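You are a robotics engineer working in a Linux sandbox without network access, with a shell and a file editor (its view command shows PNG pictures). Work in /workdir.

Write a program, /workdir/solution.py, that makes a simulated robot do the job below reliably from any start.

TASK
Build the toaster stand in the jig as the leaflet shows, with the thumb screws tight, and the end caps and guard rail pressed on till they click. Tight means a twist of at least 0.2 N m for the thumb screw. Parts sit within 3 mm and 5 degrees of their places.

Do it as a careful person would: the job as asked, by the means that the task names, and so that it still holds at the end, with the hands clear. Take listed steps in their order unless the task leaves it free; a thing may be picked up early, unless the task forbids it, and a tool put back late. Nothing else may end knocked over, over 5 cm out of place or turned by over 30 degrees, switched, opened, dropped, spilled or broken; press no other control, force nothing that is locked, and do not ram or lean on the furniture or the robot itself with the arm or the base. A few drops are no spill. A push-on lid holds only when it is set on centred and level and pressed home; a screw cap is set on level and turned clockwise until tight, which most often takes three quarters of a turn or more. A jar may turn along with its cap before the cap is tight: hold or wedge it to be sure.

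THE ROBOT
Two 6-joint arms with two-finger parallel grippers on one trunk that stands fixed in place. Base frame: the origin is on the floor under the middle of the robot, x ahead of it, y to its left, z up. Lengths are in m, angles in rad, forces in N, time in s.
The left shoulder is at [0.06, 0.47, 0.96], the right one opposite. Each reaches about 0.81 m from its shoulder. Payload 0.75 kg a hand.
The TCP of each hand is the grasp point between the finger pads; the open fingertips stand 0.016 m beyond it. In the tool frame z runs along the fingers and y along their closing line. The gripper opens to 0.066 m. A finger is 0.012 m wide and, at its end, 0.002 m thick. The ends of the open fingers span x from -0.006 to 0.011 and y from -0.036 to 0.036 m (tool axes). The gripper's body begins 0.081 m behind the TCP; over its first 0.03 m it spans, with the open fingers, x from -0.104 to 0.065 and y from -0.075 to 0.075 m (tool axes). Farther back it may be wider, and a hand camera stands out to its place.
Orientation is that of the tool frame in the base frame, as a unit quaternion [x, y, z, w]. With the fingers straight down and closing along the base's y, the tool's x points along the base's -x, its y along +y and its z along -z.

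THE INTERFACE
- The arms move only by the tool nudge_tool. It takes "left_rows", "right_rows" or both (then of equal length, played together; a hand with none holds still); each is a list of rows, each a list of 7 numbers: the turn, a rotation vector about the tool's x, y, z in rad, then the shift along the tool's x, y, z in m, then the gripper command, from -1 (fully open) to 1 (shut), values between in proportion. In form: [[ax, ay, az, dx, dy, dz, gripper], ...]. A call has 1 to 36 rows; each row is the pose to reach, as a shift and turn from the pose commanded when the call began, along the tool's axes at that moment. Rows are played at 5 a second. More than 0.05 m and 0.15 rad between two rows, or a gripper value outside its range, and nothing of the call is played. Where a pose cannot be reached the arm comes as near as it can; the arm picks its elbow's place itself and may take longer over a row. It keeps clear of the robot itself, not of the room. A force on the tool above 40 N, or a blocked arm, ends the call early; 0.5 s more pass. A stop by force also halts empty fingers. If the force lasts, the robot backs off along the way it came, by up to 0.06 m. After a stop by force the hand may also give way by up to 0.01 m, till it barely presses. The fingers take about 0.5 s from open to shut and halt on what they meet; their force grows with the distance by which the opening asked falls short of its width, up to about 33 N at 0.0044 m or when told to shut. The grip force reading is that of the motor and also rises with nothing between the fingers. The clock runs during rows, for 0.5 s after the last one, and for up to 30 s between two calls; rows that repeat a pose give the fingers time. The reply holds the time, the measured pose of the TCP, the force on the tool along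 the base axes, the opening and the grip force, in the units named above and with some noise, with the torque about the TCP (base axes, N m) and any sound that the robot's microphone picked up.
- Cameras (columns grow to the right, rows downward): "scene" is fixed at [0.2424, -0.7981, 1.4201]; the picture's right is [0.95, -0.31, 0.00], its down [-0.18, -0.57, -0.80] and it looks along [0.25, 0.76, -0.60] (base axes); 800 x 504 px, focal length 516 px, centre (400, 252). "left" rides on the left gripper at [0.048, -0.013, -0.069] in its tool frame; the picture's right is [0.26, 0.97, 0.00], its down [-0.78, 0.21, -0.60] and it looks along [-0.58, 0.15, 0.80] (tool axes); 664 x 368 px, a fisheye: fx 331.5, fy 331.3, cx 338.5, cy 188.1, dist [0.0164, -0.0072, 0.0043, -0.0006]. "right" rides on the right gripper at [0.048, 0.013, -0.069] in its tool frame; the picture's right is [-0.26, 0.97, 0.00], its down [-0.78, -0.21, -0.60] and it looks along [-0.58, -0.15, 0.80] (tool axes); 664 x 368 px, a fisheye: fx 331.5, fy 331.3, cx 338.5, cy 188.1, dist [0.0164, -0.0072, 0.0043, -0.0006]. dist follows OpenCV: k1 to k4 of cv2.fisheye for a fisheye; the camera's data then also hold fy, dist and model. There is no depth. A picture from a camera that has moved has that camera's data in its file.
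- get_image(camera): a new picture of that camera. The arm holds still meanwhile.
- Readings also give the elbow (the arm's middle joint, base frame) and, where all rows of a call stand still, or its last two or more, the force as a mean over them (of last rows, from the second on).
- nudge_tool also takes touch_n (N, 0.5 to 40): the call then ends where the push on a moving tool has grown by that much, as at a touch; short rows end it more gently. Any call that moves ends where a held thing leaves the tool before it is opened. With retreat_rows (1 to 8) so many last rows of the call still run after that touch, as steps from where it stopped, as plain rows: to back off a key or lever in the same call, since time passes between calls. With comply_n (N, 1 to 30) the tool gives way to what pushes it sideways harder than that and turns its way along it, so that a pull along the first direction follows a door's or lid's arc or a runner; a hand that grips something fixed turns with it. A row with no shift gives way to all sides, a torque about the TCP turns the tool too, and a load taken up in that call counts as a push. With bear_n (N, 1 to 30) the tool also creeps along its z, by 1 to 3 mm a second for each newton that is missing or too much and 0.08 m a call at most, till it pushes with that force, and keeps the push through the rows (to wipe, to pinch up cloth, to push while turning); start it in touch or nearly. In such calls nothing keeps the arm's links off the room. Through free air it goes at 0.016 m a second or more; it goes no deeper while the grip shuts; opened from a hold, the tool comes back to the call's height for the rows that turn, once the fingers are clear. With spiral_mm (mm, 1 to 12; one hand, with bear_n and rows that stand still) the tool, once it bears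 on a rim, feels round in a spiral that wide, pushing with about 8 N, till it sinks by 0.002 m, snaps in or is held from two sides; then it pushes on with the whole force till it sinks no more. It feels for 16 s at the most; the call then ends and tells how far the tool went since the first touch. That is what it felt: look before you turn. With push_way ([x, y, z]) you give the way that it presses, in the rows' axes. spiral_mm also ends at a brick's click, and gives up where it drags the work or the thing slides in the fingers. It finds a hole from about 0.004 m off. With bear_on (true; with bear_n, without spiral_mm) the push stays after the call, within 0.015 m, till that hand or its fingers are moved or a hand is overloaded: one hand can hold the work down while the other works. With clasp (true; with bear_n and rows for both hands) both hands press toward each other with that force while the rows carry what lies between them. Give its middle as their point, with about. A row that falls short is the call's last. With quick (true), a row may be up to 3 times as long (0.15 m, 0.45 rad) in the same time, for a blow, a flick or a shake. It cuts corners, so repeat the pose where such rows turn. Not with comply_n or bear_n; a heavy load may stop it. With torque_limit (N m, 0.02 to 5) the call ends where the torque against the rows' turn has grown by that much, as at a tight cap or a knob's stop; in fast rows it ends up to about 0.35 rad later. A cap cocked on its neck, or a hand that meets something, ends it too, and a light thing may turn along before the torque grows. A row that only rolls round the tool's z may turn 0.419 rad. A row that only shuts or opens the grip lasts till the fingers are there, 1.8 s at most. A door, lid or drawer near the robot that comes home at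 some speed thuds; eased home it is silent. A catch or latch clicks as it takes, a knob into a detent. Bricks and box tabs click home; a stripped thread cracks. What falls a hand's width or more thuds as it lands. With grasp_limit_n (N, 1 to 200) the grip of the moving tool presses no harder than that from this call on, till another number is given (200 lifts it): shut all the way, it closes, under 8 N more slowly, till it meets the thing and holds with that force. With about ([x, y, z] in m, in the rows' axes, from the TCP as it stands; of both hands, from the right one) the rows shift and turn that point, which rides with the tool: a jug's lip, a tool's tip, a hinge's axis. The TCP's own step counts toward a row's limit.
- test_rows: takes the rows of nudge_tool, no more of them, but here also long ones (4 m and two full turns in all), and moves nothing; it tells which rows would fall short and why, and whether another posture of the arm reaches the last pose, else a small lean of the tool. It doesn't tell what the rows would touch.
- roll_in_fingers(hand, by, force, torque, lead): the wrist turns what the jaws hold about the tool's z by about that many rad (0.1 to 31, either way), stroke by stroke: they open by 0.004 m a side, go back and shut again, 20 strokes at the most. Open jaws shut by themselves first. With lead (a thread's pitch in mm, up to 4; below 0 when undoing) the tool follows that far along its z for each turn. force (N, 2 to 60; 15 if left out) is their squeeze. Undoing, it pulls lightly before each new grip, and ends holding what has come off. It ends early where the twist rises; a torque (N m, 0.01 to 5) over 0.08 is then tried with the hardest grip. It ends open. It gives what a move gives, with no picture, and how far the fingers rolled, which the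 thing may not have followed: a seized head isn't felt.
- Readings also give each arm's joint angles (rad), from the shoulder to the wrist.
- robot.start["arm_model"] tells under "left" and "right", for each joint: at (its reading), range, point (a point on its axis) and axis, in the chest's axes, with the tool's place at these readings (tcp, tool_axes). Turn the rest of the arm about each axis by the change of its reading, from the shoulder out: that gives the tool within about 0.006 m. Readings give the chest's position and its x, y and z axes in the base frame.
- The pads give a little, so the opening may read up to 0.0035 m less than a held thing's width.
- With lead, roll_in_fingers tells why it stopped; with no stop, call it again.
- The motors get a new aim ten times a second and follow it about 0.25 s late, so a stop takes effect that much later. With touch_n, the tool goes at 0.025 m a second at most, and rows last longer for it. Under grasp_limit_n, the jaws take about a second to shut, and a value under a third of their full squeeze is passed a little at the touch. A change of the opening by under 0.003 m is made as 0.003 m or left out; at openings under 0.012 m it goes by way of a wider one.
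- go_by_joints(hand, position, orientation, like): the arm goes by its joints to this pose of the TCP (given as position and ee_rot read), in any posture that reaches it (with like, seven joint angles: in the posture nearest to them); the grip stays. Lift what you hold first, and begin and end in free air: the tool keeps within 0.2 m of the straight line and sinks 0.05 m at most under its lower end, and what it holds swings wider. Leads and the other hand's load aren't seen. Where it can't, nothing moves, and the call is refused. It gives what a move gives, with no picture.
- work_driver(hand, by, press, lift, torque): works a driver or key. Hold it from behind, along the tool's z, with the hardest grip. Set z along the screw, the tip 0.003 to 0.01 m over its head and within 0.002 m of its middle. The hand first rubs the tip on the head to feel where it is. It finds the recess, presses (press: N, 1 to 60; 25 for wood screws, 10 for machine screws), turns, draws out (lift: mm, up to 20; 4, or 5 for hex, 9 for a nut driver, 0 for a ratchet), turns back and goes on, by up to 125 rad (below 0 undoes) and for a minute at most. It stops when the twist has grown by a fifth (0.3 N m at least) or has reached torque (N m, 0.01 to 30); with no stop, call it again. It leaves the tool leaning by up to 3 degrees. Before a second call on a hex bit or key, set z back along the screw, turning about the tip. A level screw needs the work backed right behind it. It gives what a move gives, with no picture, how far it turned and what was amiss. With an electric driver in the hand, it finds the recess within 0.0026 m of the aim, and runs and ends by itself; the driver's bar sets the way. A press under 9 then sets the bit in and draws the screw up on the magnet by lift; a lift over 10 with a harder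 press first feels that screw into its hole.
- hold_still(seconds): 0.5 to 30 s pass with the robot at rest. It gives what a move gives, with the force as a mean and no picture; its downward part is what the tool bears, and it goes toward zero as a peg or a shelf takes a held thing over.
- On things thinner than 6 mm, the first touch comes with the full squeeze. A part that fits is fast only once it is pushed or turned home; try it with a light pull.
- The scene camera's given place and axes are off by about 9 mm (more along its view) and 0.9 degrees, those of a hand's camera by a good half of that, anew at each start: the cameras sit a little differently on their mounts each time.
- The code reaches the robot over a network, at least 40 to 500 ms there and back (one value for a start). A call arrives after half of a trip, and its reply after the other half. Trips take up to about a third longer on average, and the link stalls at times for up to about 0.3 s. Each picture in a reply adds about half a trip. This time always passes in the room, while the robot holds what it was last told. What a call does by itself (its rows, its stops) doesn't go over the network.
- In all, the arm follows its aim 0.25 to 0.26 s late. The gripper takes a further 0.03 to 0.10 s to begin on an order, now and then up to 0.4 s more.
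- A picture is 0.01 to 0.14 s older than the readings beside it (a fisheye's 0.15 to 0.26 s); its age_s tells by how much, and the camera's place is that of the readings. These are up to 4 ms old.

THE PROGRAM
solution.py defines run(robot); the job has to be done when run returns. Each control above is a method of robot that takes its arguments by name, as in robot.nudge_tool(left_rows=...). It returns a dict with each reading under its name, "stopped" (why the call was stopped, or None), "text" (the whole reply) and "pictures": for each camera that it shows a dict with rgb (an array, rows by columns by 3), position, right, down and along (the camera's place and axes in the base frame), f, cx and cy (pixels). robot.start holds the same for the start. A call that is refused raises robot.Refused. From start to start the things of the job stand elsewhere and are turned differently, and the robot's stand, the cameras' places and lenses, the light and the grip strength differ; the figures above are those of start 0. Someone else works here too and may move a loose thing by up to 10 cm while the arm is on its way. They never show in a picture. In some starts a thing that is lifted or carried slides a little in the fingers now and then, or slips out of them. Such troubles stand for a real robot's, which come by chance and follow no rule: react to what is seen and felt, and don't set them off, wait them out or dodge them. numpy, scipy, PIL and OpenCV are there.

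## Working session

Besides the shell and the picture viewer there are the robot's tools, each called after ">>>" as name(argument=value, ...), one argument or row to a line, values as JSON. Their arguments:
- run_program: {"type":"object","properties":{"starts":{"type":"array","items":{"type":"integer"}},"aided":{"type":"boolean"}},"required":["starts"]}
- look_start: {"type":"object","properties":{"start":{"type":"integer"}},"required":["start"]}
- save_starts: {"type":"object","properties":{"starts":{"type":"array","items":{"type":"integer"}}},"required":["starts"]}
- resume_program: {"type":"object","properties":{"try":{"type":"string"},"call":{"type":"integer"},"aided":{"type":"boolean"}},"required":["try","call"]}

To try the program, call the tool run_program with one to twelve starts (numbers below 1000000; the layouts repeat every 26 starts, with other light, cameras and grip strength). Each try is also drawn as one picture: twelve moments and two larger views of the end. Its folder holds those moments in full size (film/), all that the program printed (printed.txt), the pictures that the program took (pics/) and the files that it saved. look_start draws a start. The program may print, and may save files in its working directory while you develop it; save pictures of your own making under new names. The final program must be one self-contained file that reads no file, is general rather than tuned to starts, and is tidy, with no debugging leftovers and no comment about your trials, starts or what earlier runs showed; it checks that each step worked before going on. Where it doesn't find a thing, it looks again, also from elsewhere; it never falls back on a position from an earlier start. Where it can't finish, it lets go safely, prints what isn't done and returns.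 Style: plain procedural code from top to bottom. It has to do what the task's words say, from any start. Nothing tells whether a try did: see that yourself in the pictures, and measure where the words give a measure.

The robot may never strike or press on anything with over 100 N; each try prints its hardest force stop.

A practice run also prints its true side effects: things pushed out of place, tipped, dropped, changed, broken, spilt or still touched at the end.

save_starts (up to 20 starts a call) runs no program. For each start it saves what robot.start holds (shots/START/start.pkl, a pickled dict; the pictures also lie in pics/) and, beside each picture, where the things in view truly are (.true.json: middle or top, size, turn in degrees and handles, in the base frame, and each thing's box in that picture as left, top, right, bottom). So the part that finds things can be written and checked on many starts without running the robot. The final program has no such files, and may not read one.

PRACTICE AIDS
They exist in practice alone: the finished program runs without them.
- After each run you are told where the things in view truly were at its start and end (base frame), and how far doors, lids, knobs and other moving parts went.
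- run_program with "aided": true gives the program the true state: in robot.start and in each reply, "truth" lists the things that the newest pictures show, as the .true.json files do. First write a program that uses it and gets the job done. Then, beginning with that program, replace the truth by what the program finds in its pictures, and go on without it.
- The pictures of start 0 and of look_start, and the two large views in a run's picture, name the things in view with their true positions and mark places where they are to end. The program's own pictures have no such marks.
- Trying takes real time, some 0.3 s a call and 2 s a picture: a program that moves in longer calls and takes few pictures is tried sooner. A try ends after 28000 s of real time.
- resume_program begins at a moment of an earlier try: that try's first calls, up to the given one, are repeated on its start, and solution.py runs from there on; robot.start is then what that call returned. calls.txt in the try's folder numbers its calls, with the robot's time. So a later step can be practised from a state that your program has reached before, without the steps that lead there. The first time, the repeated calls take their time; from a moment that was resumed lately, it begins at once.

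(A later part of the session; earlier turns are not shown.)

```bash
cd /workdir; cat src/e_world.py src/f_plan.py src/g_move.py
```

```text
# ---------------------------------------------------------------- what is known of the room
# One Kalman filter holds the errors of the arms, the mounts of the cameras and the poses of the things.

world = Record(robot=None, reading=None, arms={}, cameras={}, bodies=[], things=[], walls=[],
               spread=np.zeros((0, 0)))
MASSES = {"frame": 0.3, "brace": 0.1, "shelf": 0.4, "rail": 0.05}


def size_of(turn_deg, shift_mm):
    """Spread of a pose from its turns about and shifts along the base's axes."""
    return np.diag(np.concatenate([np.broadcast_to(turn_deg, 3) * DEG, np.broadcast_to(shift_mm, 3) * MM]) ** 2)


def enrol(body, spread):
    n = len(world.spread)
    body.slot = slice(n, n + len(spread))
    world.spread = np.pad(world.spread, (0, len(spread)))
    world.spread[body.slot, body.slot] = spread
    world.bodies.append(body)
    return body


def add_thing(kind, T, spread):
    thing = Record(kind=kind, form=FORMS[kind], pose=T, parent=None, mass=MASSES.get(kind, 0.02), done=False,
                   fit=0.0, name=f"{kind} {1 + len(things_of(kind))}")
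    world.things.append(thing)
    return enrol(thing, spread)


def things_of(kind):
    return [thing for thing in world.things if thing.kind == kind]


def place(body):
    """A body's pose in the base frame."""
    if body.kind == "hand":
        return body.pose
    return body.pose if body.parent is None else place(body.parent) @ body.pose


def rates_of(body):
    """How a body's pose in the base frame changes with the filter's state."""
    J = np.zeros((6, len(world.spread)))
    if body.kind == "hand":
        links = true_links(body)
        joints = joint_rates(links)
        J[:, body.slot] = np.hstack([joints, joints * weight_torques(links, load_of(body)), np.eye(6)[:, 3:], np.eye(6)])
    elif body.parent is None:
        J[:, body.slot] = np.eye(6)
    else:
        parent = place(body.parent)
        J = step_at(parent[:3, 3], place(body)[:3, 3]) @ rates_of(body.parent)
        J[:, body.slot] = both(parent[:3, :3])
    return J


def rates_between(body, other):
    """How a body's pose changes with the state as seen from another body, in the base's axes."""
    return rates_of(body) - step_at(place(other)[:3, 3], place(body)[:3, 3]) @ rates_of(other)


def attach(thing, parent):
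    """From now on the thing moves with this body, or with none."""
    T = place(thing)
    frame = np.eye(4) if parent is None else place(parent)
    change = np.eye(len(world.spread))
    change[thing.slot] = both(frame[:3, :3].T) @ (rates_of(thing) if parent is None else rates_between(thing, parent))
    world.spread = change @ world.spread @ change.T
    thing.pose, thing.parent = inverse(frame) @ T, parent


def loosen(thing, spread, about=None):
    """The thing may have moved by this much, about its origin or another point."""
    M = np.eye(6) if about is None else step_at(about, place(thing)[:3, 3])
    if thing.parent is not None:
        M = both(place(thing.parent)[:3, :3].T) @ M
    world.spread[thing.slot, thing.slot] += M @ spread @ M.T


def set_place(thing, T, spread, parent=None):
    """Forget what was known of the thing's pose and start from this one."""
    thing.pose, thing.parent = T if parent is None else inverse(place(parent)) @ T, parent
    world.spread[thing.slot, :] = world.spread[:, thing.slot] = 0
    loosen(thing, spread)


def correct(change):
    for body in world.bodies:
        if body.kind == "hand":
            body.errors = body.errors + change[body.slot]
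            body.pose = true_links(body).tool
        else:
            body.pose = moved(body.pose, change[body.slot])


def learn(rates, miss, noise):
    """Take in that rates times the state's error is found to be the miss."""
    shared = world.spread @ rates.T
    gain = shared @ np.linalg.inv(rates @ shared + noise)
    world.spread = world.spread - gain @ shared.T
    correct(gain @ miss)


def set_joints(arm, q):
    fade = np.exp(-norm((q - arm.q) * (1, 1, 0.7, 0.4, 0.4, 0.2)) / 0.6)
    drift = slice(arm.slot.start + DRIFT.start, arm.slot.stop)
    world.spread[drift, :] *= fade
    world.spread[:, drift] *= fade
    world.spread[drift, drift] += np.diag((1 - fade ** 2) * DRIFT_SIZE ** 2)
    arm.errors[DRIFT] *= fade
    arm.q = q
    arm.pose = true_links(arm).tool


def take_reading(reading):
    world.reading = reading
    for arm in world.arms.values():
        set_joints(arm, read_joints(arm, reading))
        arm.opening = reading[arm.name + "_opening"]


def set_up(robot):
    start = robot.start
    world.robot, world.bodies, world.things, world.spread = robot, [], [], np.zeros((0, 0))
    for name, sign in zip(HANDS, SIDES):
        shoulder = np.round(np.add(start["chest position"], start["arm_model"][name]["point"][1]), 3)
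        arm = Record(kind="hand", name=name, sign=sign, shoulder=shoulder, errors=np.zeros(len(ERROR_SIZE)), held=None,
                     grip=-1.0)
        arm.q = read_joints(arm, start)
        world.arms[name] = enrol(arm, np.diag(ERROR_SIZE ** 2))
    take_reading(start)
    for name in (*HANDS, "scene"):
        T, arm = make_view(name, start["pictures"][name]).pose, world.arms.get(name)
        camera = Record(kind="camera", parent=arm, pose=T if arm is None else inverse(arm.pose) @ T)
        world.cameras[name] = enrol(camera, size_of(0.45, 4.5) if arm else size_of(0.8, 10))


def other_arm(arm):
    return world.arms[HANDS[arm.name == "left"]]


def finger_place(arm, side):
    return arm.pose @ pose((0, side * 0.4875 * arm.opening, 0))


def arm_hulls():
    placed = []
    for arm in world.arms.values():
        links = true_links(arm)
        placed += [(FINGER_HULLS[side], finger_place(arm, side)) for side in SIDES]
        placed += [(FORMS["hand"], arm.pose), (FORMS["link"], pose(links.elbow, links.fore)),
                   (FORMS["link"], pose(links.shoulder, axes_from(links.elbow - links.shoulder, links.upper[:, 1])))]
    return gather(placed)


def thing_hulls():
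    return gather([(thing.form, place(thing)) for thing in world.things])


# ---------------------------------------------------------------- fitting shapes to pictures

def lay_on(views, form, T, spread, blockers):
    """Lay a shape on the edges of pictures, from a pose with a known spread.

    Gives the step from that pose, what the edges tell of it, how well they fit (0 to 1) and the points' count.
    """
    def outlines(step, spacing):
        lines = [outline(view, form, moved(T, step), blockers, view.hulls, spacing) for view in views]
        return [(view, line) for view, line in zip(views, lines) if len(line.index) > 5]

    step = np.zeros(6)
    seen = outlines(step, 4)
    if not seen:
        return step, np.zeros((6, 6)), 0.0, 0
    rates = np.vstack([line.rate for _, line in seen])
    doubt = np.sqrt(((rates @ spread) * rates).sum(1).mean())
    if doubt > 2.5:
        sparse = outlines(step, 4 * max(1, len(rates) / 150))
        step = search([(view, line, np.eye(6)) for view, line in sparse], spread, 3000 if doubt > 8 else 1200)
        seen = outlines(step, 4)
        if not seen:
            return step, np.zeros((6, 6)), 0.0, 0
        rates = np.vstack([line.rate for _, line in seen])
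    for view, line in seen:
        find_edges(view, line, 6)
    edges = Record(found=np.vstack([line.found for _, line in seen]),
                   strength=np.vstack([line.strength for _, line in seen]))
    begun = step
    for blur in (2.5, 2.5, 2, 2, 1.5, 1.5, 1, 1, 0.8, 0.8):
        aim, weight = pull_of(edges, rates @ (step - begun), min(blur, 0.8 + doubt))
        told = rates.T @ (rates * weight[:, None]) / (1 + blur ** 2)
        pull = rates.T @ (weight * (aim + rates @ begun)) / (1 + blur ** 2)
        step = spread @ np.linalg.solve(np.eye(6) + told @ spread, pull)
    return step, told, float(weight.mean() / 0.8), len(weight)


def refresh(view):
    view.pose, view.hulls = place(world.cameras[view.camera]), arm_hulls()


def measure(view, body, form, T, blockers, least_fit=0.35):
    """Fit a shape that moves with a body to a picture, and take the result into the filter."""
    camera = world.cameras[view.camera]
    refresh(view)
    if blockers is None:
        view.hulls = None
    rates = step_at(place(body)[:3, 3], T[:3, 3]) @ rates_between(body, camera)
    middle = carry(T, form.corners.mean(0))
    slack = 0.15 + 0.7 * norm(middle - view.pose[:3, 3])
    M = step_at(middle, T[:3, 3])
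    shared = world.spread @ rates.T
    spread = rates @ shared + M @ size_of(slack * MM / np.ptp(form.corners, axis=0).max() / DEG, slack) @ M.T
    step, told, fit, count = lay_on([view], form, T, spread, blockers)
    if fit >= least_fit and count >= 12:
        world.spread = world.spread - shared @ told @ np.linalg.solve(np.eye(6) + spread @ told, shared.T)
        world.spread = (world.spread + world.spread.T) / 2
        correct(shared @ np.linalg.solve(spread, step))
    return fit, count


def measure_fingers(view):
    arm = world.arms[view.camera]
    for side in SIDES * 2:
        measure(view, arm, FINGER_LINES[side], finger_place(arm, side), None)
    refresh(view)


def measure_things(view, things):
    """Fit the things to a picture, the surest first."""
    view.fits = {}
    for thing in sorted(things, key=lambda t: np.trace(world.spread[t.slot, t.slot][3:, 3:]) - 1e-9 * len(t.form.rank)):
        view.fits[thing.name] = measure(view, thing, thing.form, place(thing), thing_hulls())
    refresh(view)


def picture_of(camera):
    view = make_view(camera, world.robot.get_image(camera=camera)["pictures"][camera])
    refresh(view)
    return view


def look(camera, things=None):
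    view = picture_of(camera)
    measure_things(view, world.things if things is None else things)
    return view


# ---------------------------------------------------------------- keeping clear

FAR = 0.04


def finger_balls():
    """Balls (x, y, z, radius) that fill the finger on the side of +y, with its tip at y = 0."""
    balls, z = [], 15.0
    while z > -78:
        back, front, inner, outer = (np.interp(-z, (-16, 37, 50, 81), values) for values in (
            (-1.5, -18.6, -23, -25), (9.4, 19.8, 29.5, 24), (0, 5.3, 6, 6), (2.1, 24, 28, 34)))
        r = (outer - inner) / 2
        balls += [(x, inner + r, z, r) for x in np.linspace(back + r, front - r, 4 if z > 5 else 3)]
        z -= max(3, 1.3 * r)
    return np.array(balls) * MM


def body_balls(sign):
    balls = [(x, y, -96, 16) for x in (-15, 15) for y in np.linspace(-60, 60, 7)]
    balls += [(x, y, z, 17) for x in (-89, -68) for y in (-8, 8) for z in (-101, -120)]
    balls += [(-45, 0, -120, 24), (0, 0, -135, 38), (0, 0, -170, 38), (0, 0, -205, 42)]
    balls += [(54, 14 * sign, -77, 17), (40, 14 * sign, -95, 14)]
    return np.array(balls, float) * MM


FINGER_BALLS = finger_balls()


def hand_balls(arm, opening):
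    finger = FINGER_BALLS + (0, opening / 2, 0, 0)
    return np.vstack([finger, finger * (1, -1, 1, 1), body_balls(arm.sign)])


def thing_balls(form):
    """Small balls along the edges of a shape."""
    cells = np.round(form.points / max(4 * MM, np.ptp(form.points, axis=0).max() / 25))
    points = form.points[np.unique(cells, axis=0, return_index=True)[1]]
    return np.column_stack([points, np.zeros(len(points))])


def placed_balls(T, balls):
    centres = balls[:, :3] @ np.swapaxes(T[..., :3, :3], -1, -2) + T[..., None, :3, 3]
    return np.concatenate([centres, np.broadcast_to(balls[:, 3:], centres.shape[:-1] + (1,))], -1)


def link_balls(links):
    share = np.linspace(0, 0.85, 6)[:, None]
    fore = links.elbow[..., None, :] + share * (links.wrist - links.elbow)[..., None, :]
    return np.concatenate([fore, np.full(fore.shape[:-1] + (1,), 0.042)], -1)


def gap_to(balls, form, T):
    """Distance of each ball from a placed shape, up to FAR."""
    local = (balls[:, :3] - T[:3, 3]) @ T[:3, :3]
    low, high = form.corners.min(0), form.corners.max(0)
    near = (np.abs(local - (low + high) / 2) < (high - low) / 2 + balls[:, 3:] + FAR).all(1)
    gaps = np.full(len(balls), FAR)
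    if near.any():
        low, high, rounding = form.boxes[:, :3], form.boxes[:, 3:6], form.boxes[:, 6]
        out = np.abs(local[near, None].astype(np.float32) - ((low + high) / 2).astype(np.float32))
        out -= (high - low) / 2 - rounding[:, None] * (1, 1, 0)
        flat = np.hypot(np.maximum(out[..., 0], 0), np.maximum(out[..., 1], 0)) - rounding
        flat += np.minimum(np.maximum(out[..., 0], out[..., 1]), 0)
        gap = np.hypot(np.maximum(flat, 0), np.maximum(out[..., 2], 0)) + np.minimum(np.maximum(flat, out[..., 2]), 0)
        gaps[near] = gap.min(1) - balls[near, 3]
    return gaps


def room_gap(balls, placed):
    """For each set of balls, its least distance from the table, the robot's trunk and some placed shapes."""
    flat = balls.reshape(-1, 4)
    gaps = np.minimum(flat[:, 2] - flat[:, 3] - TABLE, FAR)
    for form, T in placed:
        gaps = np.minimum(gaps, gap_to(flat, form, T))
    return gaps.reshape(balls.shape[:-1]).min(-1)


def ball_gap(balls, others):
    """For each set of balls, its least distance from some other balls."""
    flat = balls.reshape(-1, 4)
    gaps = np.full(len(flat), FAR)
    near = (np.abs(flat[:, :3] - others[:, :3].mean(0)) < np.abs(others[:, :3] - others[:, :3].mean(0)).max(0) + 0.13).all(1)
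    if near.any():
        gaps[near] = (cdist(flat[near, :3], others[:, :3]) - others[:, 3]).min(1) - flat[near, 3]
    return np.minimum(gaps.reshape(balls.shape[:-1]).min(-1), FAR)


def in_hand(thing):
    while thing is not None and thing.kind != "hand":
        thing = thing.parent
    return thing


def obstacles(skip=()):
    placed = [(thing.form, place(thing)) for thing in world.things if not any(thing is other for other in skip)]
    return placed + world.walls


def arm_balls(arm, links, opening):
    return np.concatenate([placed_balls(links.tool, hand_balls(arm, opening)), link_balls(links)], -2)


def arm_gap(arm, q, opening=None):
    """For one or many sets of joint angles, how near the arm and its load come to anything."""
    links, other = true_links(arm, q), other_arm(arm)
    balls = arm_balls(arm, links, arm.opening if opening is None else opening)
    if arm.held:
        balls = np.concatenate([balls, placed_balls(links.tool @ arm.held.pose, thing_balls(arm.held.form))], -2)
    gap = room_gap(balls, obstacles([arm.held]))
    gap = np.minimum(gap, ball_gap(balls, arm_balls(other, true_links(other), other.opening) + (0, 0, 0, 0.01)))
    return np.minimum(gap, links.tool[..., 0, 3] - 0.18)


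def joint_span(a, b):
    return np.linalg.norm((a - b) * (0.6, 0.5, 0.35, 0.15, 0.2, 0.13), axis=-1)


def joint_line(a, b, pitch):
    return a + np.linspace(0, 1, int(joint_span(a, b) / pitch) + 2)[1:, None] * (b - a)


def route(arm, goal, most_tilt=None, wanted=0.025):
    """Joint angles that lead to the goal clear of everything, or None. A load may be kept near its present tilt."""
    start = arm.q
    ends = arm_gap(arm, np.array([start, goal]))
    up = arm.pose[2, :3]

    def spare(q):
        needed = np.minimum(ends[0] - 3 * MM + 0.2 * joint_span(q, start), ends[1] - 3 * MM + 0.2 * joint_span(q, goal))
        left = arm_gap(arm, q) - np.minimum(needed, min(wanted, FAR - 4 * MM))
        if most_tilt:
            left = np.where(true_links(arm, q).tool[:, 2, :3] @ up < np.cos(most_tilt), -1, left)
        return left

    if spare(joint_line(start, goal, 0.012)).min() >= 0:
        return [goal]
    for scatter in (0.05, 0.1, 0.2):
        share = np.clip(RANDOM.uniform(-0.4, 1.4, (250, 1)), 0, 1)
        tools = true_links(arm, start + share * (goal - start)).tool
        size = scatter * RANDOM.uniform(0.3, 1, (len(tools), 1))
        tools[:, :3, 3] += size * (RANDOM.normal(size=(len(tools), 3)) * (0.8, 0.8, 0.6) + (-0.3, 0, 1))
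        turns = RANDOM.normal(size=(len(tools), 3)) * size * (2, 2, 3)
        tools[:, :3, :3] = Rotation.from_rotvec(turns).as_matrix() @ tools[:, :3, :3]
        nodes = readings_for(arm, tools)
        nodes = nodes[leeway(nodes) > 0.05]
        nodes = np.vstack([start, goal, nodes[spare(nodes) > 3 * MM]]) if len(nodes) else np.array([start, goal])
        lengths = joint_span(nodes[:, None], nodes[None]) + 0.03
        checked = set()
        for _ in range(150):
            before = dijkstra(lengths, indices=0, return_predecessors=True)[1]
            if before[1] < 0:
                break
            path = [1]
            while path[0] != 0:
                path.insert(0, before[path[0]])
            for a, b in zip(path, path[1:]):
                if (a, b) not in checked:
                    checked.add((a, b))
                    if spare(joint_line(nodes[a], nodes[b], 0.012)).min() < 0:
                        lengths[a, b] = lengths[b, a] = np.inf
                        break
            else:
                return list(nodes[path[1:]])
    return None


# ---------------------------------------------------------------- moving

def grip_for(opening):
    return float(np.clip(1 - opening / 0.033, -1, 1))


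def rows_to(arm, aims, grips):
    local = inverse(chain(arm, arm.aim, arm.shoulder).tool) @ chain(arm, aims, arm.shoulder).tool
    return np.column_stack([rotvec_of(local[:, :3, :3]), local[:, :3, 3], np.broadcast_to(grips, len(aims))])


def paced(arm, corners, speed):
    """Joint angles row by row along straight pieces, starting and ending gently."""
    fine = np.vstack([corners[0]] + [joint_line(a, b, 0.002) for a, b in zip(corners, corners[1:])])
    tools = chain(arm, fine, arm.shoulder).tool
    shifts = np.linalg.norm(np.diff(tools[:, :3, 3], axis=0), axis=1)
    turns = np.linalg.norm(rotvec_of(tools[1:, :3, :3] @ np.swapaxes(tools[:-1, :3, :3], 1, 2)), axis=1)
    effort = np.maximum.reduce([shifts / 0.044, turns / 0.11, np.abs(np.diff(fine, axis=0)).max(1) / 0.18]) / speed
    effort = np.concatenate([[0], np.cumsum(effort + 1e-9)])
    pace = np.ones(int(effort[-1]) + 2)
    pace[[0, -1]] = 0.5
    at = np.cumsum(pace) / pace.sum() * effort[-1]
    return np.column_stack([np.interp(at, effort, joint) for joint in fine.T])


def play(arm, aims, grips=None, **options):
    grips = np.broadcast_to(arm.grip if grips is None else grips, len(aims))
    while len(aims):
        rows = rows_to(arm, aims[:36], grips[:36])
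        wide = np.nonzero(np.linalg.norm(rows[:, :3], axis=1) > 2.2)[0]
        count = wide[0] if len(wide) else len(rows)
        reply = world.robot.nudge_tool(**{arm.name + "_rows": rows[:count].tolist()}, **options)
        arm.aim, arm.grip = aims[count - 1], float(grips[count - 1])
        take_reading(reply)
        if reply["stopped"]:
            return reply
        aims, grips = aims[count:], grips[count:]
    return reply
```

```bash
cd /workdir; cat devx.py fake.py solution.py | grep -v '^$' | head -400
```

```text
# dev helpers, exec'd after final.py
import pickle,time,sys,json
np.set_printoptions(precision=3,suppress=True,linewidth=200)
class Rec:
    def __init__(s,robot,out='calls.pkl'):
        s.r=robot;s.start=robot.start;s.Refused=robot.Refused;s.f=open(out,'wb');s.n=0;s.truth=robot.start.get('truth');s.put(('start',{},dict(robot.start)))
    def put(s,x): pickle.dump(x,s.f);s.f.flush()
    def __getattr__(s,k):
        def f(**kw):
            s.n+=1;Rec.beat=time.time()
            r=getattr(s.r,k)(**kw);s.put((k,kw,dict(r)));s.last=r;Rec.beat=time.time()
            if r.get('truth'): s.truth=r['truth']
            return r
        return f
def load_calls(run):
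    f=open(run if run.endswith('pkl') else f'/workdir/runs/{run}/calls.pkl','rb');out=[]
    while True:
        try: out.append(pickle.load(f))
        except EOFError: return out
def notes(r): return [l for l in r['text'].split('\n') if not any(k in l for k in('_position','_ee_rot','force:','_torque','_opening','angles','_elbow','chest','time:','allow'))]
def rz(a): return turn(Z*a*DEG)
def tool(az=0,tilt=0,roll=0): return rz(az)@turn(-Y*tilt*DEG)@np.diag([-1.,1,-1])@rz(-roll)
def truth_things(truth):
    ts=truth['things'] if isinstance(truth,dict) else truth
    return ts
def shots_truth(s):
    out={}
    for c in ('scene','left','right'):
        for t in json.load(open(f'/workdir/shots/{s%26}/pics/000_{c}.true.json'))['things']: out[(t['name'],tuple(t['centre']))]=t
    return sorted(out.values(),key=lambda t:(t['name'],t['centre'][1]))
def init_truth(ts,small=True):
    sp=size_of((.05,.05,.5),(.5,.5,.2));tr=size_of((.05,.05,1),(3,3,.1))
    by=lambda n:[t for t in ts if t['name']==n]
    t=by('assembly jig')[0];jig=add_thing('jig',pose((*t['centre'][:2],.74),rz(t['yaw']%180-90)),size_of((.01,.01,.3),(.3,.3,.05)))
    fs=sorted(by('side frame'),key=lambda t:-t['centre'][1])
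    add_thing('frame tray',pose((*fs[0]['centre'][:2],.74),rz(fs[0]['yaw']-90)),tr)
    for t in fs: add_thing('frame',pose((*t['centre'][:2],.7484),rz(t['yaw']-90))@pose((0,-.009,0)),size_of(.5,(.5,.5,.2)))
    for t in by('cross brace'): add_thing('brace',pose(t['centre'],rz(t['yaw'])),size_of((.3,.3+t['tilt'],.5),.5))
    t=by('steel shelf')[0];add_thing('shelf tray',pose((*t['centre'][:2],.74),rz(t['yaw'])),tr)
    add_thing('shelf',pose((*t['centre'][:2],.7605),rz(t['yaw']+90))@pose((.0065,0,0)),sp)
    for t in by('guard rail'): add_thing('rail',pose((*t['centre'][:2],.7485),rz(t['yaw'])),size_of(1,.5))
    c=by('end cap')+by('thumb screw')
    tray=add_thing('small tray',jig.pose@pose((-.242,0,0)),size_of((.05,.05,3),(10,15,.1)))
    if small:
        for t in by('utensil hook'):
            if t['tilt']<5: add_thing('hook',pose(t['centre'],rz(t['yaw']+90))@pose((.014,0,.015)),size_of(2,1))
        for t in by('thumb screw'):
            if t['tilt']<5: add_thing('screw',pose(t['centre'])@pose((0,0,-.0075)),size_of(1,1))
        for t in by('end cap'):
            if t['tilt']<5: add_thing('cap',pose(t['centre'],rz(t['yaw']+90))@pose((0,0,-.0095)),size_of(1,1))
    world.walls=[(shape([box(300,0,140,260,0,330,'plain')]),jig.pose.copy())]
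def overlay(view,things=None,sc=1.4,hands=False,text=''):
    im=np.ascontiguousarray((255*(view.rgb[:,:,::-1]/255.)**.7).astype(np.uint8));im=cv2.resize(im,None,fx=sc,fy=sc,interpolation=cv2.INTER_CUBIC)
    hul=thing_hulls()
    L=[outline(view,t.form,place(t),hul,view.hulls,5) for t in (things or world.things)]
    if view.camera in world.arms: L+=[outline(view,FINGER_LINES[s],finger_place(world.arms[view.camera],s),spacing=6) for s in SIDES]
    for l in L:
        for u,r in zip(l.pixels,l.rim): cv2.circle(im,(int((u[0]+.5)*sc*4-2),int((u[1]+.5)*sc*4-2)),3,(0,255,0) if r else (0,0,255),-1,cv2.LINE_AA,2)
    if hands:
        for a in world.arms.values():
            if a.name!=view.camera:
                for b in arm_balls(a,true_links(a),a.opening):
                    u=pixels_of(view,b[:3]);d=b[:3]-view.pose[:3,3]
                    if d@view.pose[:3,2]>.02: cv2.circle(im,(int(u[0]*sc),int(u[1]*sc)),int(b[3]/norm(d)*view.focal[0]*sc),(255,128,0),1,cv2.LINE_AA)
    cv2.putText(im,text,(5,20),0,.6,(255,0,255),2)
    return im
def sheet(ims,out='/workdir/v/c.png',cols=2):
    ims=[cv2.resize(i,(int(ims[0].shape[0]*i.shape[1]/i.shape[0]),ims[0].shape[0])) if i.shape!=ims[0].shape else i for i in ims];w=max(i.shape[1] for i in ims)
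    ims=[np.pad(i,((0,0),(0,w-i.shape[1]),(0,0))) for i in ims]
    while len(ims)%cols: ims.append(ims[0]*0)
    cv2.imwrite(out,np.vstack([np.hstack(ims[i:i+cols]) for i in range(0,len(ims),cols)]))
def errs(a):
    e=a.errors;return f'off {e[:6]/DEG} give {e[6:12]/DEG} shift {e[12:15]/MM} drift {e[15:18]/DEG} {e[18:]/MM}'
def which_start():
    import os,re
    return int(re.search(r'start(\d+)',os.getcwd()).group(1))
def watchdog(seconds,idle=240):
    import threading,faulthandler
    t0=time.time()
    def w():
        while True:
            time.sleep(2)
            if time.time()-t0>seconds or time.time()-Rec.beat>idle:
                print('WATCHDOG',time.time()-t0,flush=True);faulthandler.dump_traceback(file=sys.__stderr__);os._exit(3)
    Rec.beat=time.time();threading.Thread(target=w,daemon=True).start()
# kinematics-only stand-in for smoke tests: python fake.py START
import sys,os,pickle,numpy as np
sys.path.insert(0,'/workdir')
from dev import fk,ik,Rot
class Fake:
    class Refused(Exception): pass
    def __init__(s,n):
        s.start=pickle.load(open(f'/workdir/shots/{n}/start.pkl','rb'));s.r={k:v for k,v in s.start.items() if k!='pictures'};s.n=0
        s.T={h:fk(h,np.delete(s.start[h+'_joint angles'],2)) for h in('left','right')}
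    def nudge_tool(s,**kw):
        s.n+=1
        for h in s.T:
            if kw.get(h+'_rows'):
                rows=np.array(kw[h+'_rows']);assert 1<=len(rows)<=36 and np.abs(rows[:,6]).max()<=1
                a=np.vstack([np.zeros(7),rows]);d=np.diff(a,axis=0)
                assert np.linalg.norm(d[:,3:6],axis=1).max()<=.05,d
                assert (Rot.from_rotvec(a[1:,:3])*Rot.from_rotvec(a[:-1,:3]).inv()).magnitude().max()<=.15
                p,R=s.T[h];p,R=p+R@rows[-1,3:6],R@Rot.from_rotvec(rows[-1,:3]).as_matrix();s.T[h]=(p,R)
                s.r.update({h+'_position':list(p),h+'_ee_rot':list(Rot.from_matrix(R).as_quat()),h+'_joint angles':list(np.insert(ik(h,p,R),2,0)),h+'_opening':.033*(1-rows[-1,6])})
        return dict(s.r,stopped=None,text='')
    def hold_still(s,seconds): return dict(s.r,stopped=None,text='')
    def get_image(s,camera): return dict(pictures=s.start['pictures'])
if __name__=='__main__':
    n=int(sys.argv[1]);os.makedirs(f'/tmp/fake_start{n}',exist_ok=True);os.chdir(f'/tmp/fake_start{n}')
    g={};exec(open('/workdir/solution.py').read(),g);f=Fake(n);g['run'](f);print('calls',f.n)
exec(open('/workdir/final.py').read());exec(open('/workdir/devx.py').read())
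def run(robot):
    watchdog(900);t0=time.time();print('t0',t0,flush=True)
    robot=Rec(robot);set_up(robot);init_truth(shots_truth(which_start()))
    log=[]
    for a in world.arms.values(): a.aim=a.q.copy()
    def go(a,q,hold=2):
        r=route(a,q,wanted=.05)
        if r is None: print('no route');return False
        aims=paced(a,[a.aim]+r,1);aims=np.vstack([aims]+[aims[-1]]*hold);q0=a.q.copy()
        rep=play(a,aims);log.append(dict(h=a.name,aims=aims,q0=q0,q=a.q.copy(),r={k:v for k,v in rep.items() if k!='pictures'}));print(a.name,(a.q-a.aim)*1000,notes(rep));return True
    L,R=world.arms['left'],world.arms['right']
    park=lambda a:go(a,readings_for(a,pose((.33,-.42*a.sign,1.1),tool(0,10))))
    park(L)
    jig=things_of('jig')[0].pose
    for a in (R,L):
        n=0
        for _ in range(3000):
            if n>=20: break
            tgt=carry(jig,np.r_[RANDOM.uniform(-.25,.1),RANDOM.uniform(-.45,.15)*a.sign,0.02])
            Rt=tool(RANDOM.uniform(-70,70),RANDOM.uniform(-25,60),RANDOM.choice([0,90,-90,170,-170])+RANDOM.normal()*25)
            C=pose(R=Rt)@world.cameras[a.name].pose;d=unit(C[:3,2]-.25*C[:3,1])
            T=pose(tgt-d*RANDOM.uniform(.18,.4)-C[:3,3],Rt);q=readings_for(a,T)
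            if d[2]>-.5 or leeway(q)<.08 or T[2,3]<.87 or arm_gap(a,q)<.039: continue
            if go(a,q): n+=1;robot.get_image(camera=a.name)
        # small steps
        q=readings_for(a,pose((.5,-.2*a.sign,1.06),tool(0,35)));go(a,q)
        for d in [1,1,1,-1,-1,-1,-1,-1,-1,-1,2,2,2,2,2]:
            q0=a.q.copy();aims=np.array([a.aim+d*.004]*3);rep=play(a,aims);log.append(dict(h=a.name,aims=aims,q0=q0,q=a.q.copy(),r={k:v for k,v in rep.items() if k!='pictures'}));print('step',d,(a.q-q0)*1000,(a.q-a.aim)*1000)
        for k in range(3):
            q0=a.q.copy();take_reading(robot.hold_still(seconds=2));print('hold',(a.q-q0)*1000)
        park(a)
    pickle.dump(log,open('moves.pkl','wb'));print('t1',time.time())
```

View /workdir/start0/pics/000_scene.png

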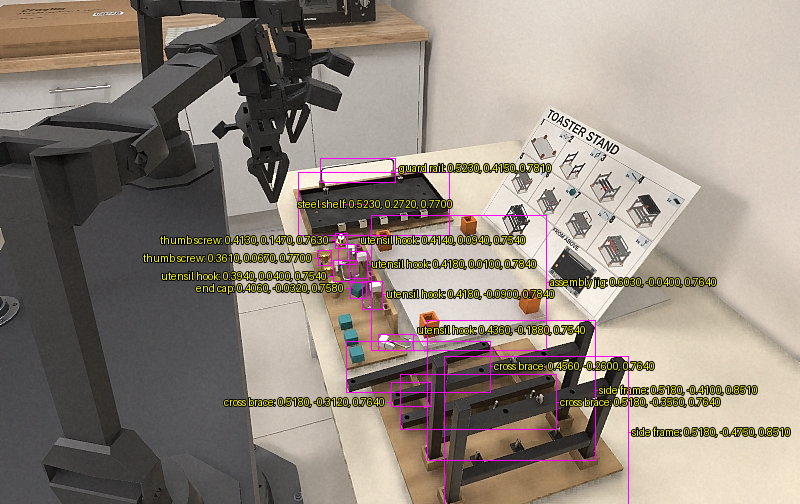

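```bash
cd /workdir; ls v pics runs runs/005_start25 runs/005_start25/* | head -120; cat tr.py; python tr.py 0; python tr.py 12
```

```text
runs/005_start25/calls.txt
runs/005_start25/film.png
runs/005_start25/log.pkl
runs/005_start25/printed.txt
runs/005_start25/solution.py

pics:

runs:
003_start1
004_start25
005_start25
006_start13
007_start19
007_start3
007_start8
008_start19
008_start3
008_start8

runs/005_start25:
calls.txt
film
film.png
log.pkl
pics
printed.txt
solution.py

runs/005_start25/film:
00_0s.png
01_13s.png
02_20s.png
03_33s.png
04_48s.png
05_58s.png
06_64s.png
07_76s.png
08_87s.png
09_99s.png
10_106s.png
11_110s.png

runs/005_start25/pics:
000_left.json
000_left.png
000_right.json
000_right.png
000_scene.json
000_scene.png
005_right.json
005_right.png
007_right.json
007_right.png
009_right.json
009_right.png
012_right.json
012_right.png
014_right.json
014_right.png
016_right.json
016_right.png
019_right.json
019_right.png
021_right.json
021_right.png
024_right.json
024_right.png
026_right.json
026_right.png
028_right.json
028_right.png
031_right.json
031_right.png
033_right.json
033_right.png
035_right.json
035_right.png
038_right.json
038_right.png
040_right.json
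040_right.png
042_right.json
042_right.png
045_right.json
045_right.png
047_right.json
047_right.png
050_right.json
050_right.png
052_right.json
052_right.png
054_right.json
054_right.png
057_right.json
057_right.png
059_right.json
059_right.png
062_right.json
062_right.png
064_right.json
064_right.png
066_left.json
066_left.png
069_left.json
069_left.png
071_left.json
071_left.png
074_left.json
074_left.png
076_left.json
076_left.png
079_left.json
079_left.png
081_left.json
081_left.png
084_left.json
084_left.png
086_left.json
086_left.png
import json,sys,pickle
def things(s):
    out={}
    for c in ('scene','left','right'):
        for t in json.load(open(f'shots/{s}/pics/000_{c}.true.json'))['things']:
            out[(t['name'],tuple(t['centre']))]=t
    return sorted(out.values(),key=lambda t:(t['name'],t['centre'][1]))
if __name__=='__main__':
  for s in map(int,sys.argv[1:]):
    d=pickle.load(open(f'shots/{s}/start.pkl','rb'))
    print('start',s,'chest',d['chest position'],d['chest axes'][0],'cam',d['pictures']['scene']['position'],d['pictures']['scene']['f'], 'sh',d['arm_model']['left']['point'][1],d['arm_model']['right']['point'][1])
    for t in things(s):
        print('  ',t['name'],t['centre'],t['yaw'],t['tilt'],t['foot_top_z'],{k:v for k,v in t.items() if k not in('name','centre','yaw','tilt','foot_top_z','box','size')})
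start 0 chest [-0.0, 0.0, 0.9599] [1.0, 0.0, 0.0] cam [ 0.2424 -0.7981  1.4201] 515.8 sh [0.06, 0.47, 0.0] [0.06, -0.47, 0.0]
   assembly jig [0.603, -0.04, 0.764] -90.0 0 [0.74, 0.788] {}
   cross brace [0.518, -0.356, 0.764] 0.0 0 [0.757, 0.772] {}
   cross brace [0.518, -0.312, 0.764] 0.0 0 [0.757, 0.772] {}
   cross brace [0.456, -0.26, 0.764] 5.0 3 [0.749, 0.778] {}
   end cap [0.406, -0.032, 0.758] 35.0 0 [0.749, 0.767] {}
   guard rail [0.523, 0.415, 0.781] 0.0 0 [0.749, 0.813] {}
   side frame [0.518, -0.475, 0.851] 90.0 0 [0.749, 0.954] {}
   side frame [0.518, -0.41, 0.851] 90.0 0 [0.749, 0.954] {}
   steel shelf [0.523, 0.272, 0.77] 0.0 0 [0.761, 0.779] {}
   thumb screw [0.361, 0.067, 0.77] -90.0 0 [0.751, 0.79] {}
   thumb screw [0.413, 0.147, 0.763] 87.0 159 [0.74, 0.786] {}
   utensil hook [0.436, -0.188, 0.754] 140.0 82 [0.743, 0.765] {}
   utensil hook [0.418, -0.09, 0.784] -90.0 2 [0.755, 0.813] {}
   utensil hook [0.418, 0.01, 0.784] -90.0 2 [0.755, 0.813] {}
   utensil hook [0.394, 0.04, 0.754] 84.0 83 [0.744, 0.765] {}
   utensil hook [0.414, 0.094, 0.754] -103.0 83 [0.744, 0.765] {}
start 12 chest [0.0003, 0.0002, 0.9601] [1.0, 0.0, 0.0] cam [ 0.0179 -0.8145  1.4318] 628.1 sh [0.06, 0.47, 0.0] [0.06, -0.47, 0.0]
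   assembly jig [0.653, -0.19, 0.764] -90.0 0 [0.74, 0.788] {}
   cross brace [0.568, -0.506, 0.764] 0.0 0 [0.757, 0.772] {}
   cross brace [0.568, -0.462, 0.764] 0.0 0 [0.757, 0.772] {}
   cross brace [0.568, -0.418, 0.764] 0.0 0 [0.757, 0.772] {}
   end cap [0.411, -0.222, 0.758] -90.0 0 [0.749, 0.767] {}
   guard rail [0.564, 0.255, 0.781] -1.0 0 [0.749, 0.813] {}
   side frame [0.568, -0.625, 0.851] 90.0 0 [0.749, 0.954] {}
   side frame [0.568, -0.56, 0.851] 90.0 0 [0.749, 0.954] {}
   steel shelf [0.563, 0.112, 0.77] -1.0 0 [0.761, 0.779] {}
   thumb screw [0.411, -0.083, 0.77] -90.0 0 [0.751, 0.79] {}
   thumb screw [0.456, -0.053, 0.758] -43.0 69 [0.734, 0.782] {}
   utensil hook [0.462, -0.355, 0.754] 119.0 82 [0.743, 0.765] {}
   utensil hook [0.445, -0.212, 0.754] 35.0 83 [0.744, 0.765] {}
   utensil hook [0.52, -0.203, 0.768] -5.0 180 [0.74, 0.797] {}
   utensil hook [0.468, -0.14, 0.784] -90.0 2 [0.755, 0.813] {}
   utensil hook [0.519, -0.103, 0.768] -104.0 180 [0.74, 0.797] {}
```

```bash
cd /workdir; cat t2.py; cat t3.py; python - <<'E'
import cv2,glob,numpy as np
fs=sorted(glob.glob('runs/005_start25/pics/*.png'))
print(len(fs))
sel=[fs[i] for i in (3,6,9,12,15,18,21,24,27,30,33,36)]
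ims=[cv2.imread(f) for f in sel]
ims=[cv2.resize(i,(664,368)) for i in ims]
cv2.imwrite('v/c.png',np.vstack([np.hstack(ims[i:i+3]) for i in range(0,12,3)]))
E
```

```text
exec(open('/workdir/final.py').read());exec(open('/workdir/devx.py').read())
from scipy.optimize import least_squares
np.set_printoptions(precision=1)
for s in (3,8,19):
  log=pickle.load(open(f'runs/008_start{s}/moves.pkl','rb'))
  for h in HANDS:
    arm=Record(sign=-1 if h=='left' else 1,shoulder=np.array([.06,.47*(1 if h=='left' else -1),.96]))
    ms=[m for m in log if m['h']==h];big=np.array([len(m['aims'])>3 for m in ms])
    G=np.array([weight_torques(chain(arm,m['q'],arm.shoulder),0) for m in ms])
    def res(x,full=False):
        D=pose(x[3:6]/1000,turn(x[:3]/1000));out=[]
        for m,g in zip(ms,G):
            c=joints_for(arm,D@chain(arm,m['aims'],arm.shoulder).tool,arm.shoulder)
            band=(x[6:12]+x[18:24]*np.abs(g))/1000;q=m['q0'].copy()
            for a in c: a=a+x[12:18]*g/1000;q=np.clip(q,a-band,a+band)
            out.append(m['q']-q)
        out=np.array(out)*1000
        return out if full else np.r_[(out*np.where(big,1,.4)[:,None]).ravel()/2,x[12:18]/10,x[18:24]/3]
    o=least_squares(res,np.r_[np.zeros(6),[3,12,6,3,4,3],np.zeros(12)],loss='soft_l1',diff_step=None,x_scale=1)
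    r=res(o.x,True);print(s,h,'D',o.x[:6],'band',o.x[6:12],'grav',o.x[12:18],'bandg',o.x[18:],'res',r[big].std(0),r[~big].std(0))
    C=np.array([joint_rates(chain(arm,m['q'],arm.shoulder))@e for m,e in zip(ms,r)]);print('    cart',C[big].std(0),C[~big].std(0))
print(np.hstack([r,C]))
exec(open('/workdir/final.py').read());exec(open('/workdir/devx.py').read())
np.set_printoptions(precision=2)
s=int(sys.argv[1]);calls=load_calls(f'008_start{s}')
class F: start=calls[0][2]
set_up(F);init_truth(shots_truth(s))
for h in HANDS:
    v=make_view(h,F.start['pictures'][h]);measure_fingers(v);measure_things(v,world.things)
ims=[];n=0
for k,kw,r in calls[1:]:
    if k!='get_image': take_reading(r);continue
    h=kw['camera'];v=make_view(h,r['pictures'][h]);a=world.arms[h];C0=place(world.cameras[h]);T0=a.pose.copy();t=time.time()
    if n%20<2: measure_fingers(v)
    measure_things(v,world.things);d=step_between(T0,a.pose);n+=1
    big=[(f,c) for f,c in v.fits.values() if c>40]
    print(n,h,'innov',d[:3]/DEG,d[3:]/MM,'drift',a.errors[15:18]/DEG,a.errors[18:]/MM,'fit %.2f min %.2f'%(np.mean([f for f,c in big]),min(f for f,c in big)),'%.2fs'%(time.time()-t))
    if n%7==3: ims.append(overlay(v,text=str(n)))
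for a in world.arms.values(): print(errs(a))
for t in world.things[:12]: print(t.name,t.pose[:3,3]*1000,rotvec_of(t.pose[:3,:3])/DEG)
sheet(ims)
48
```

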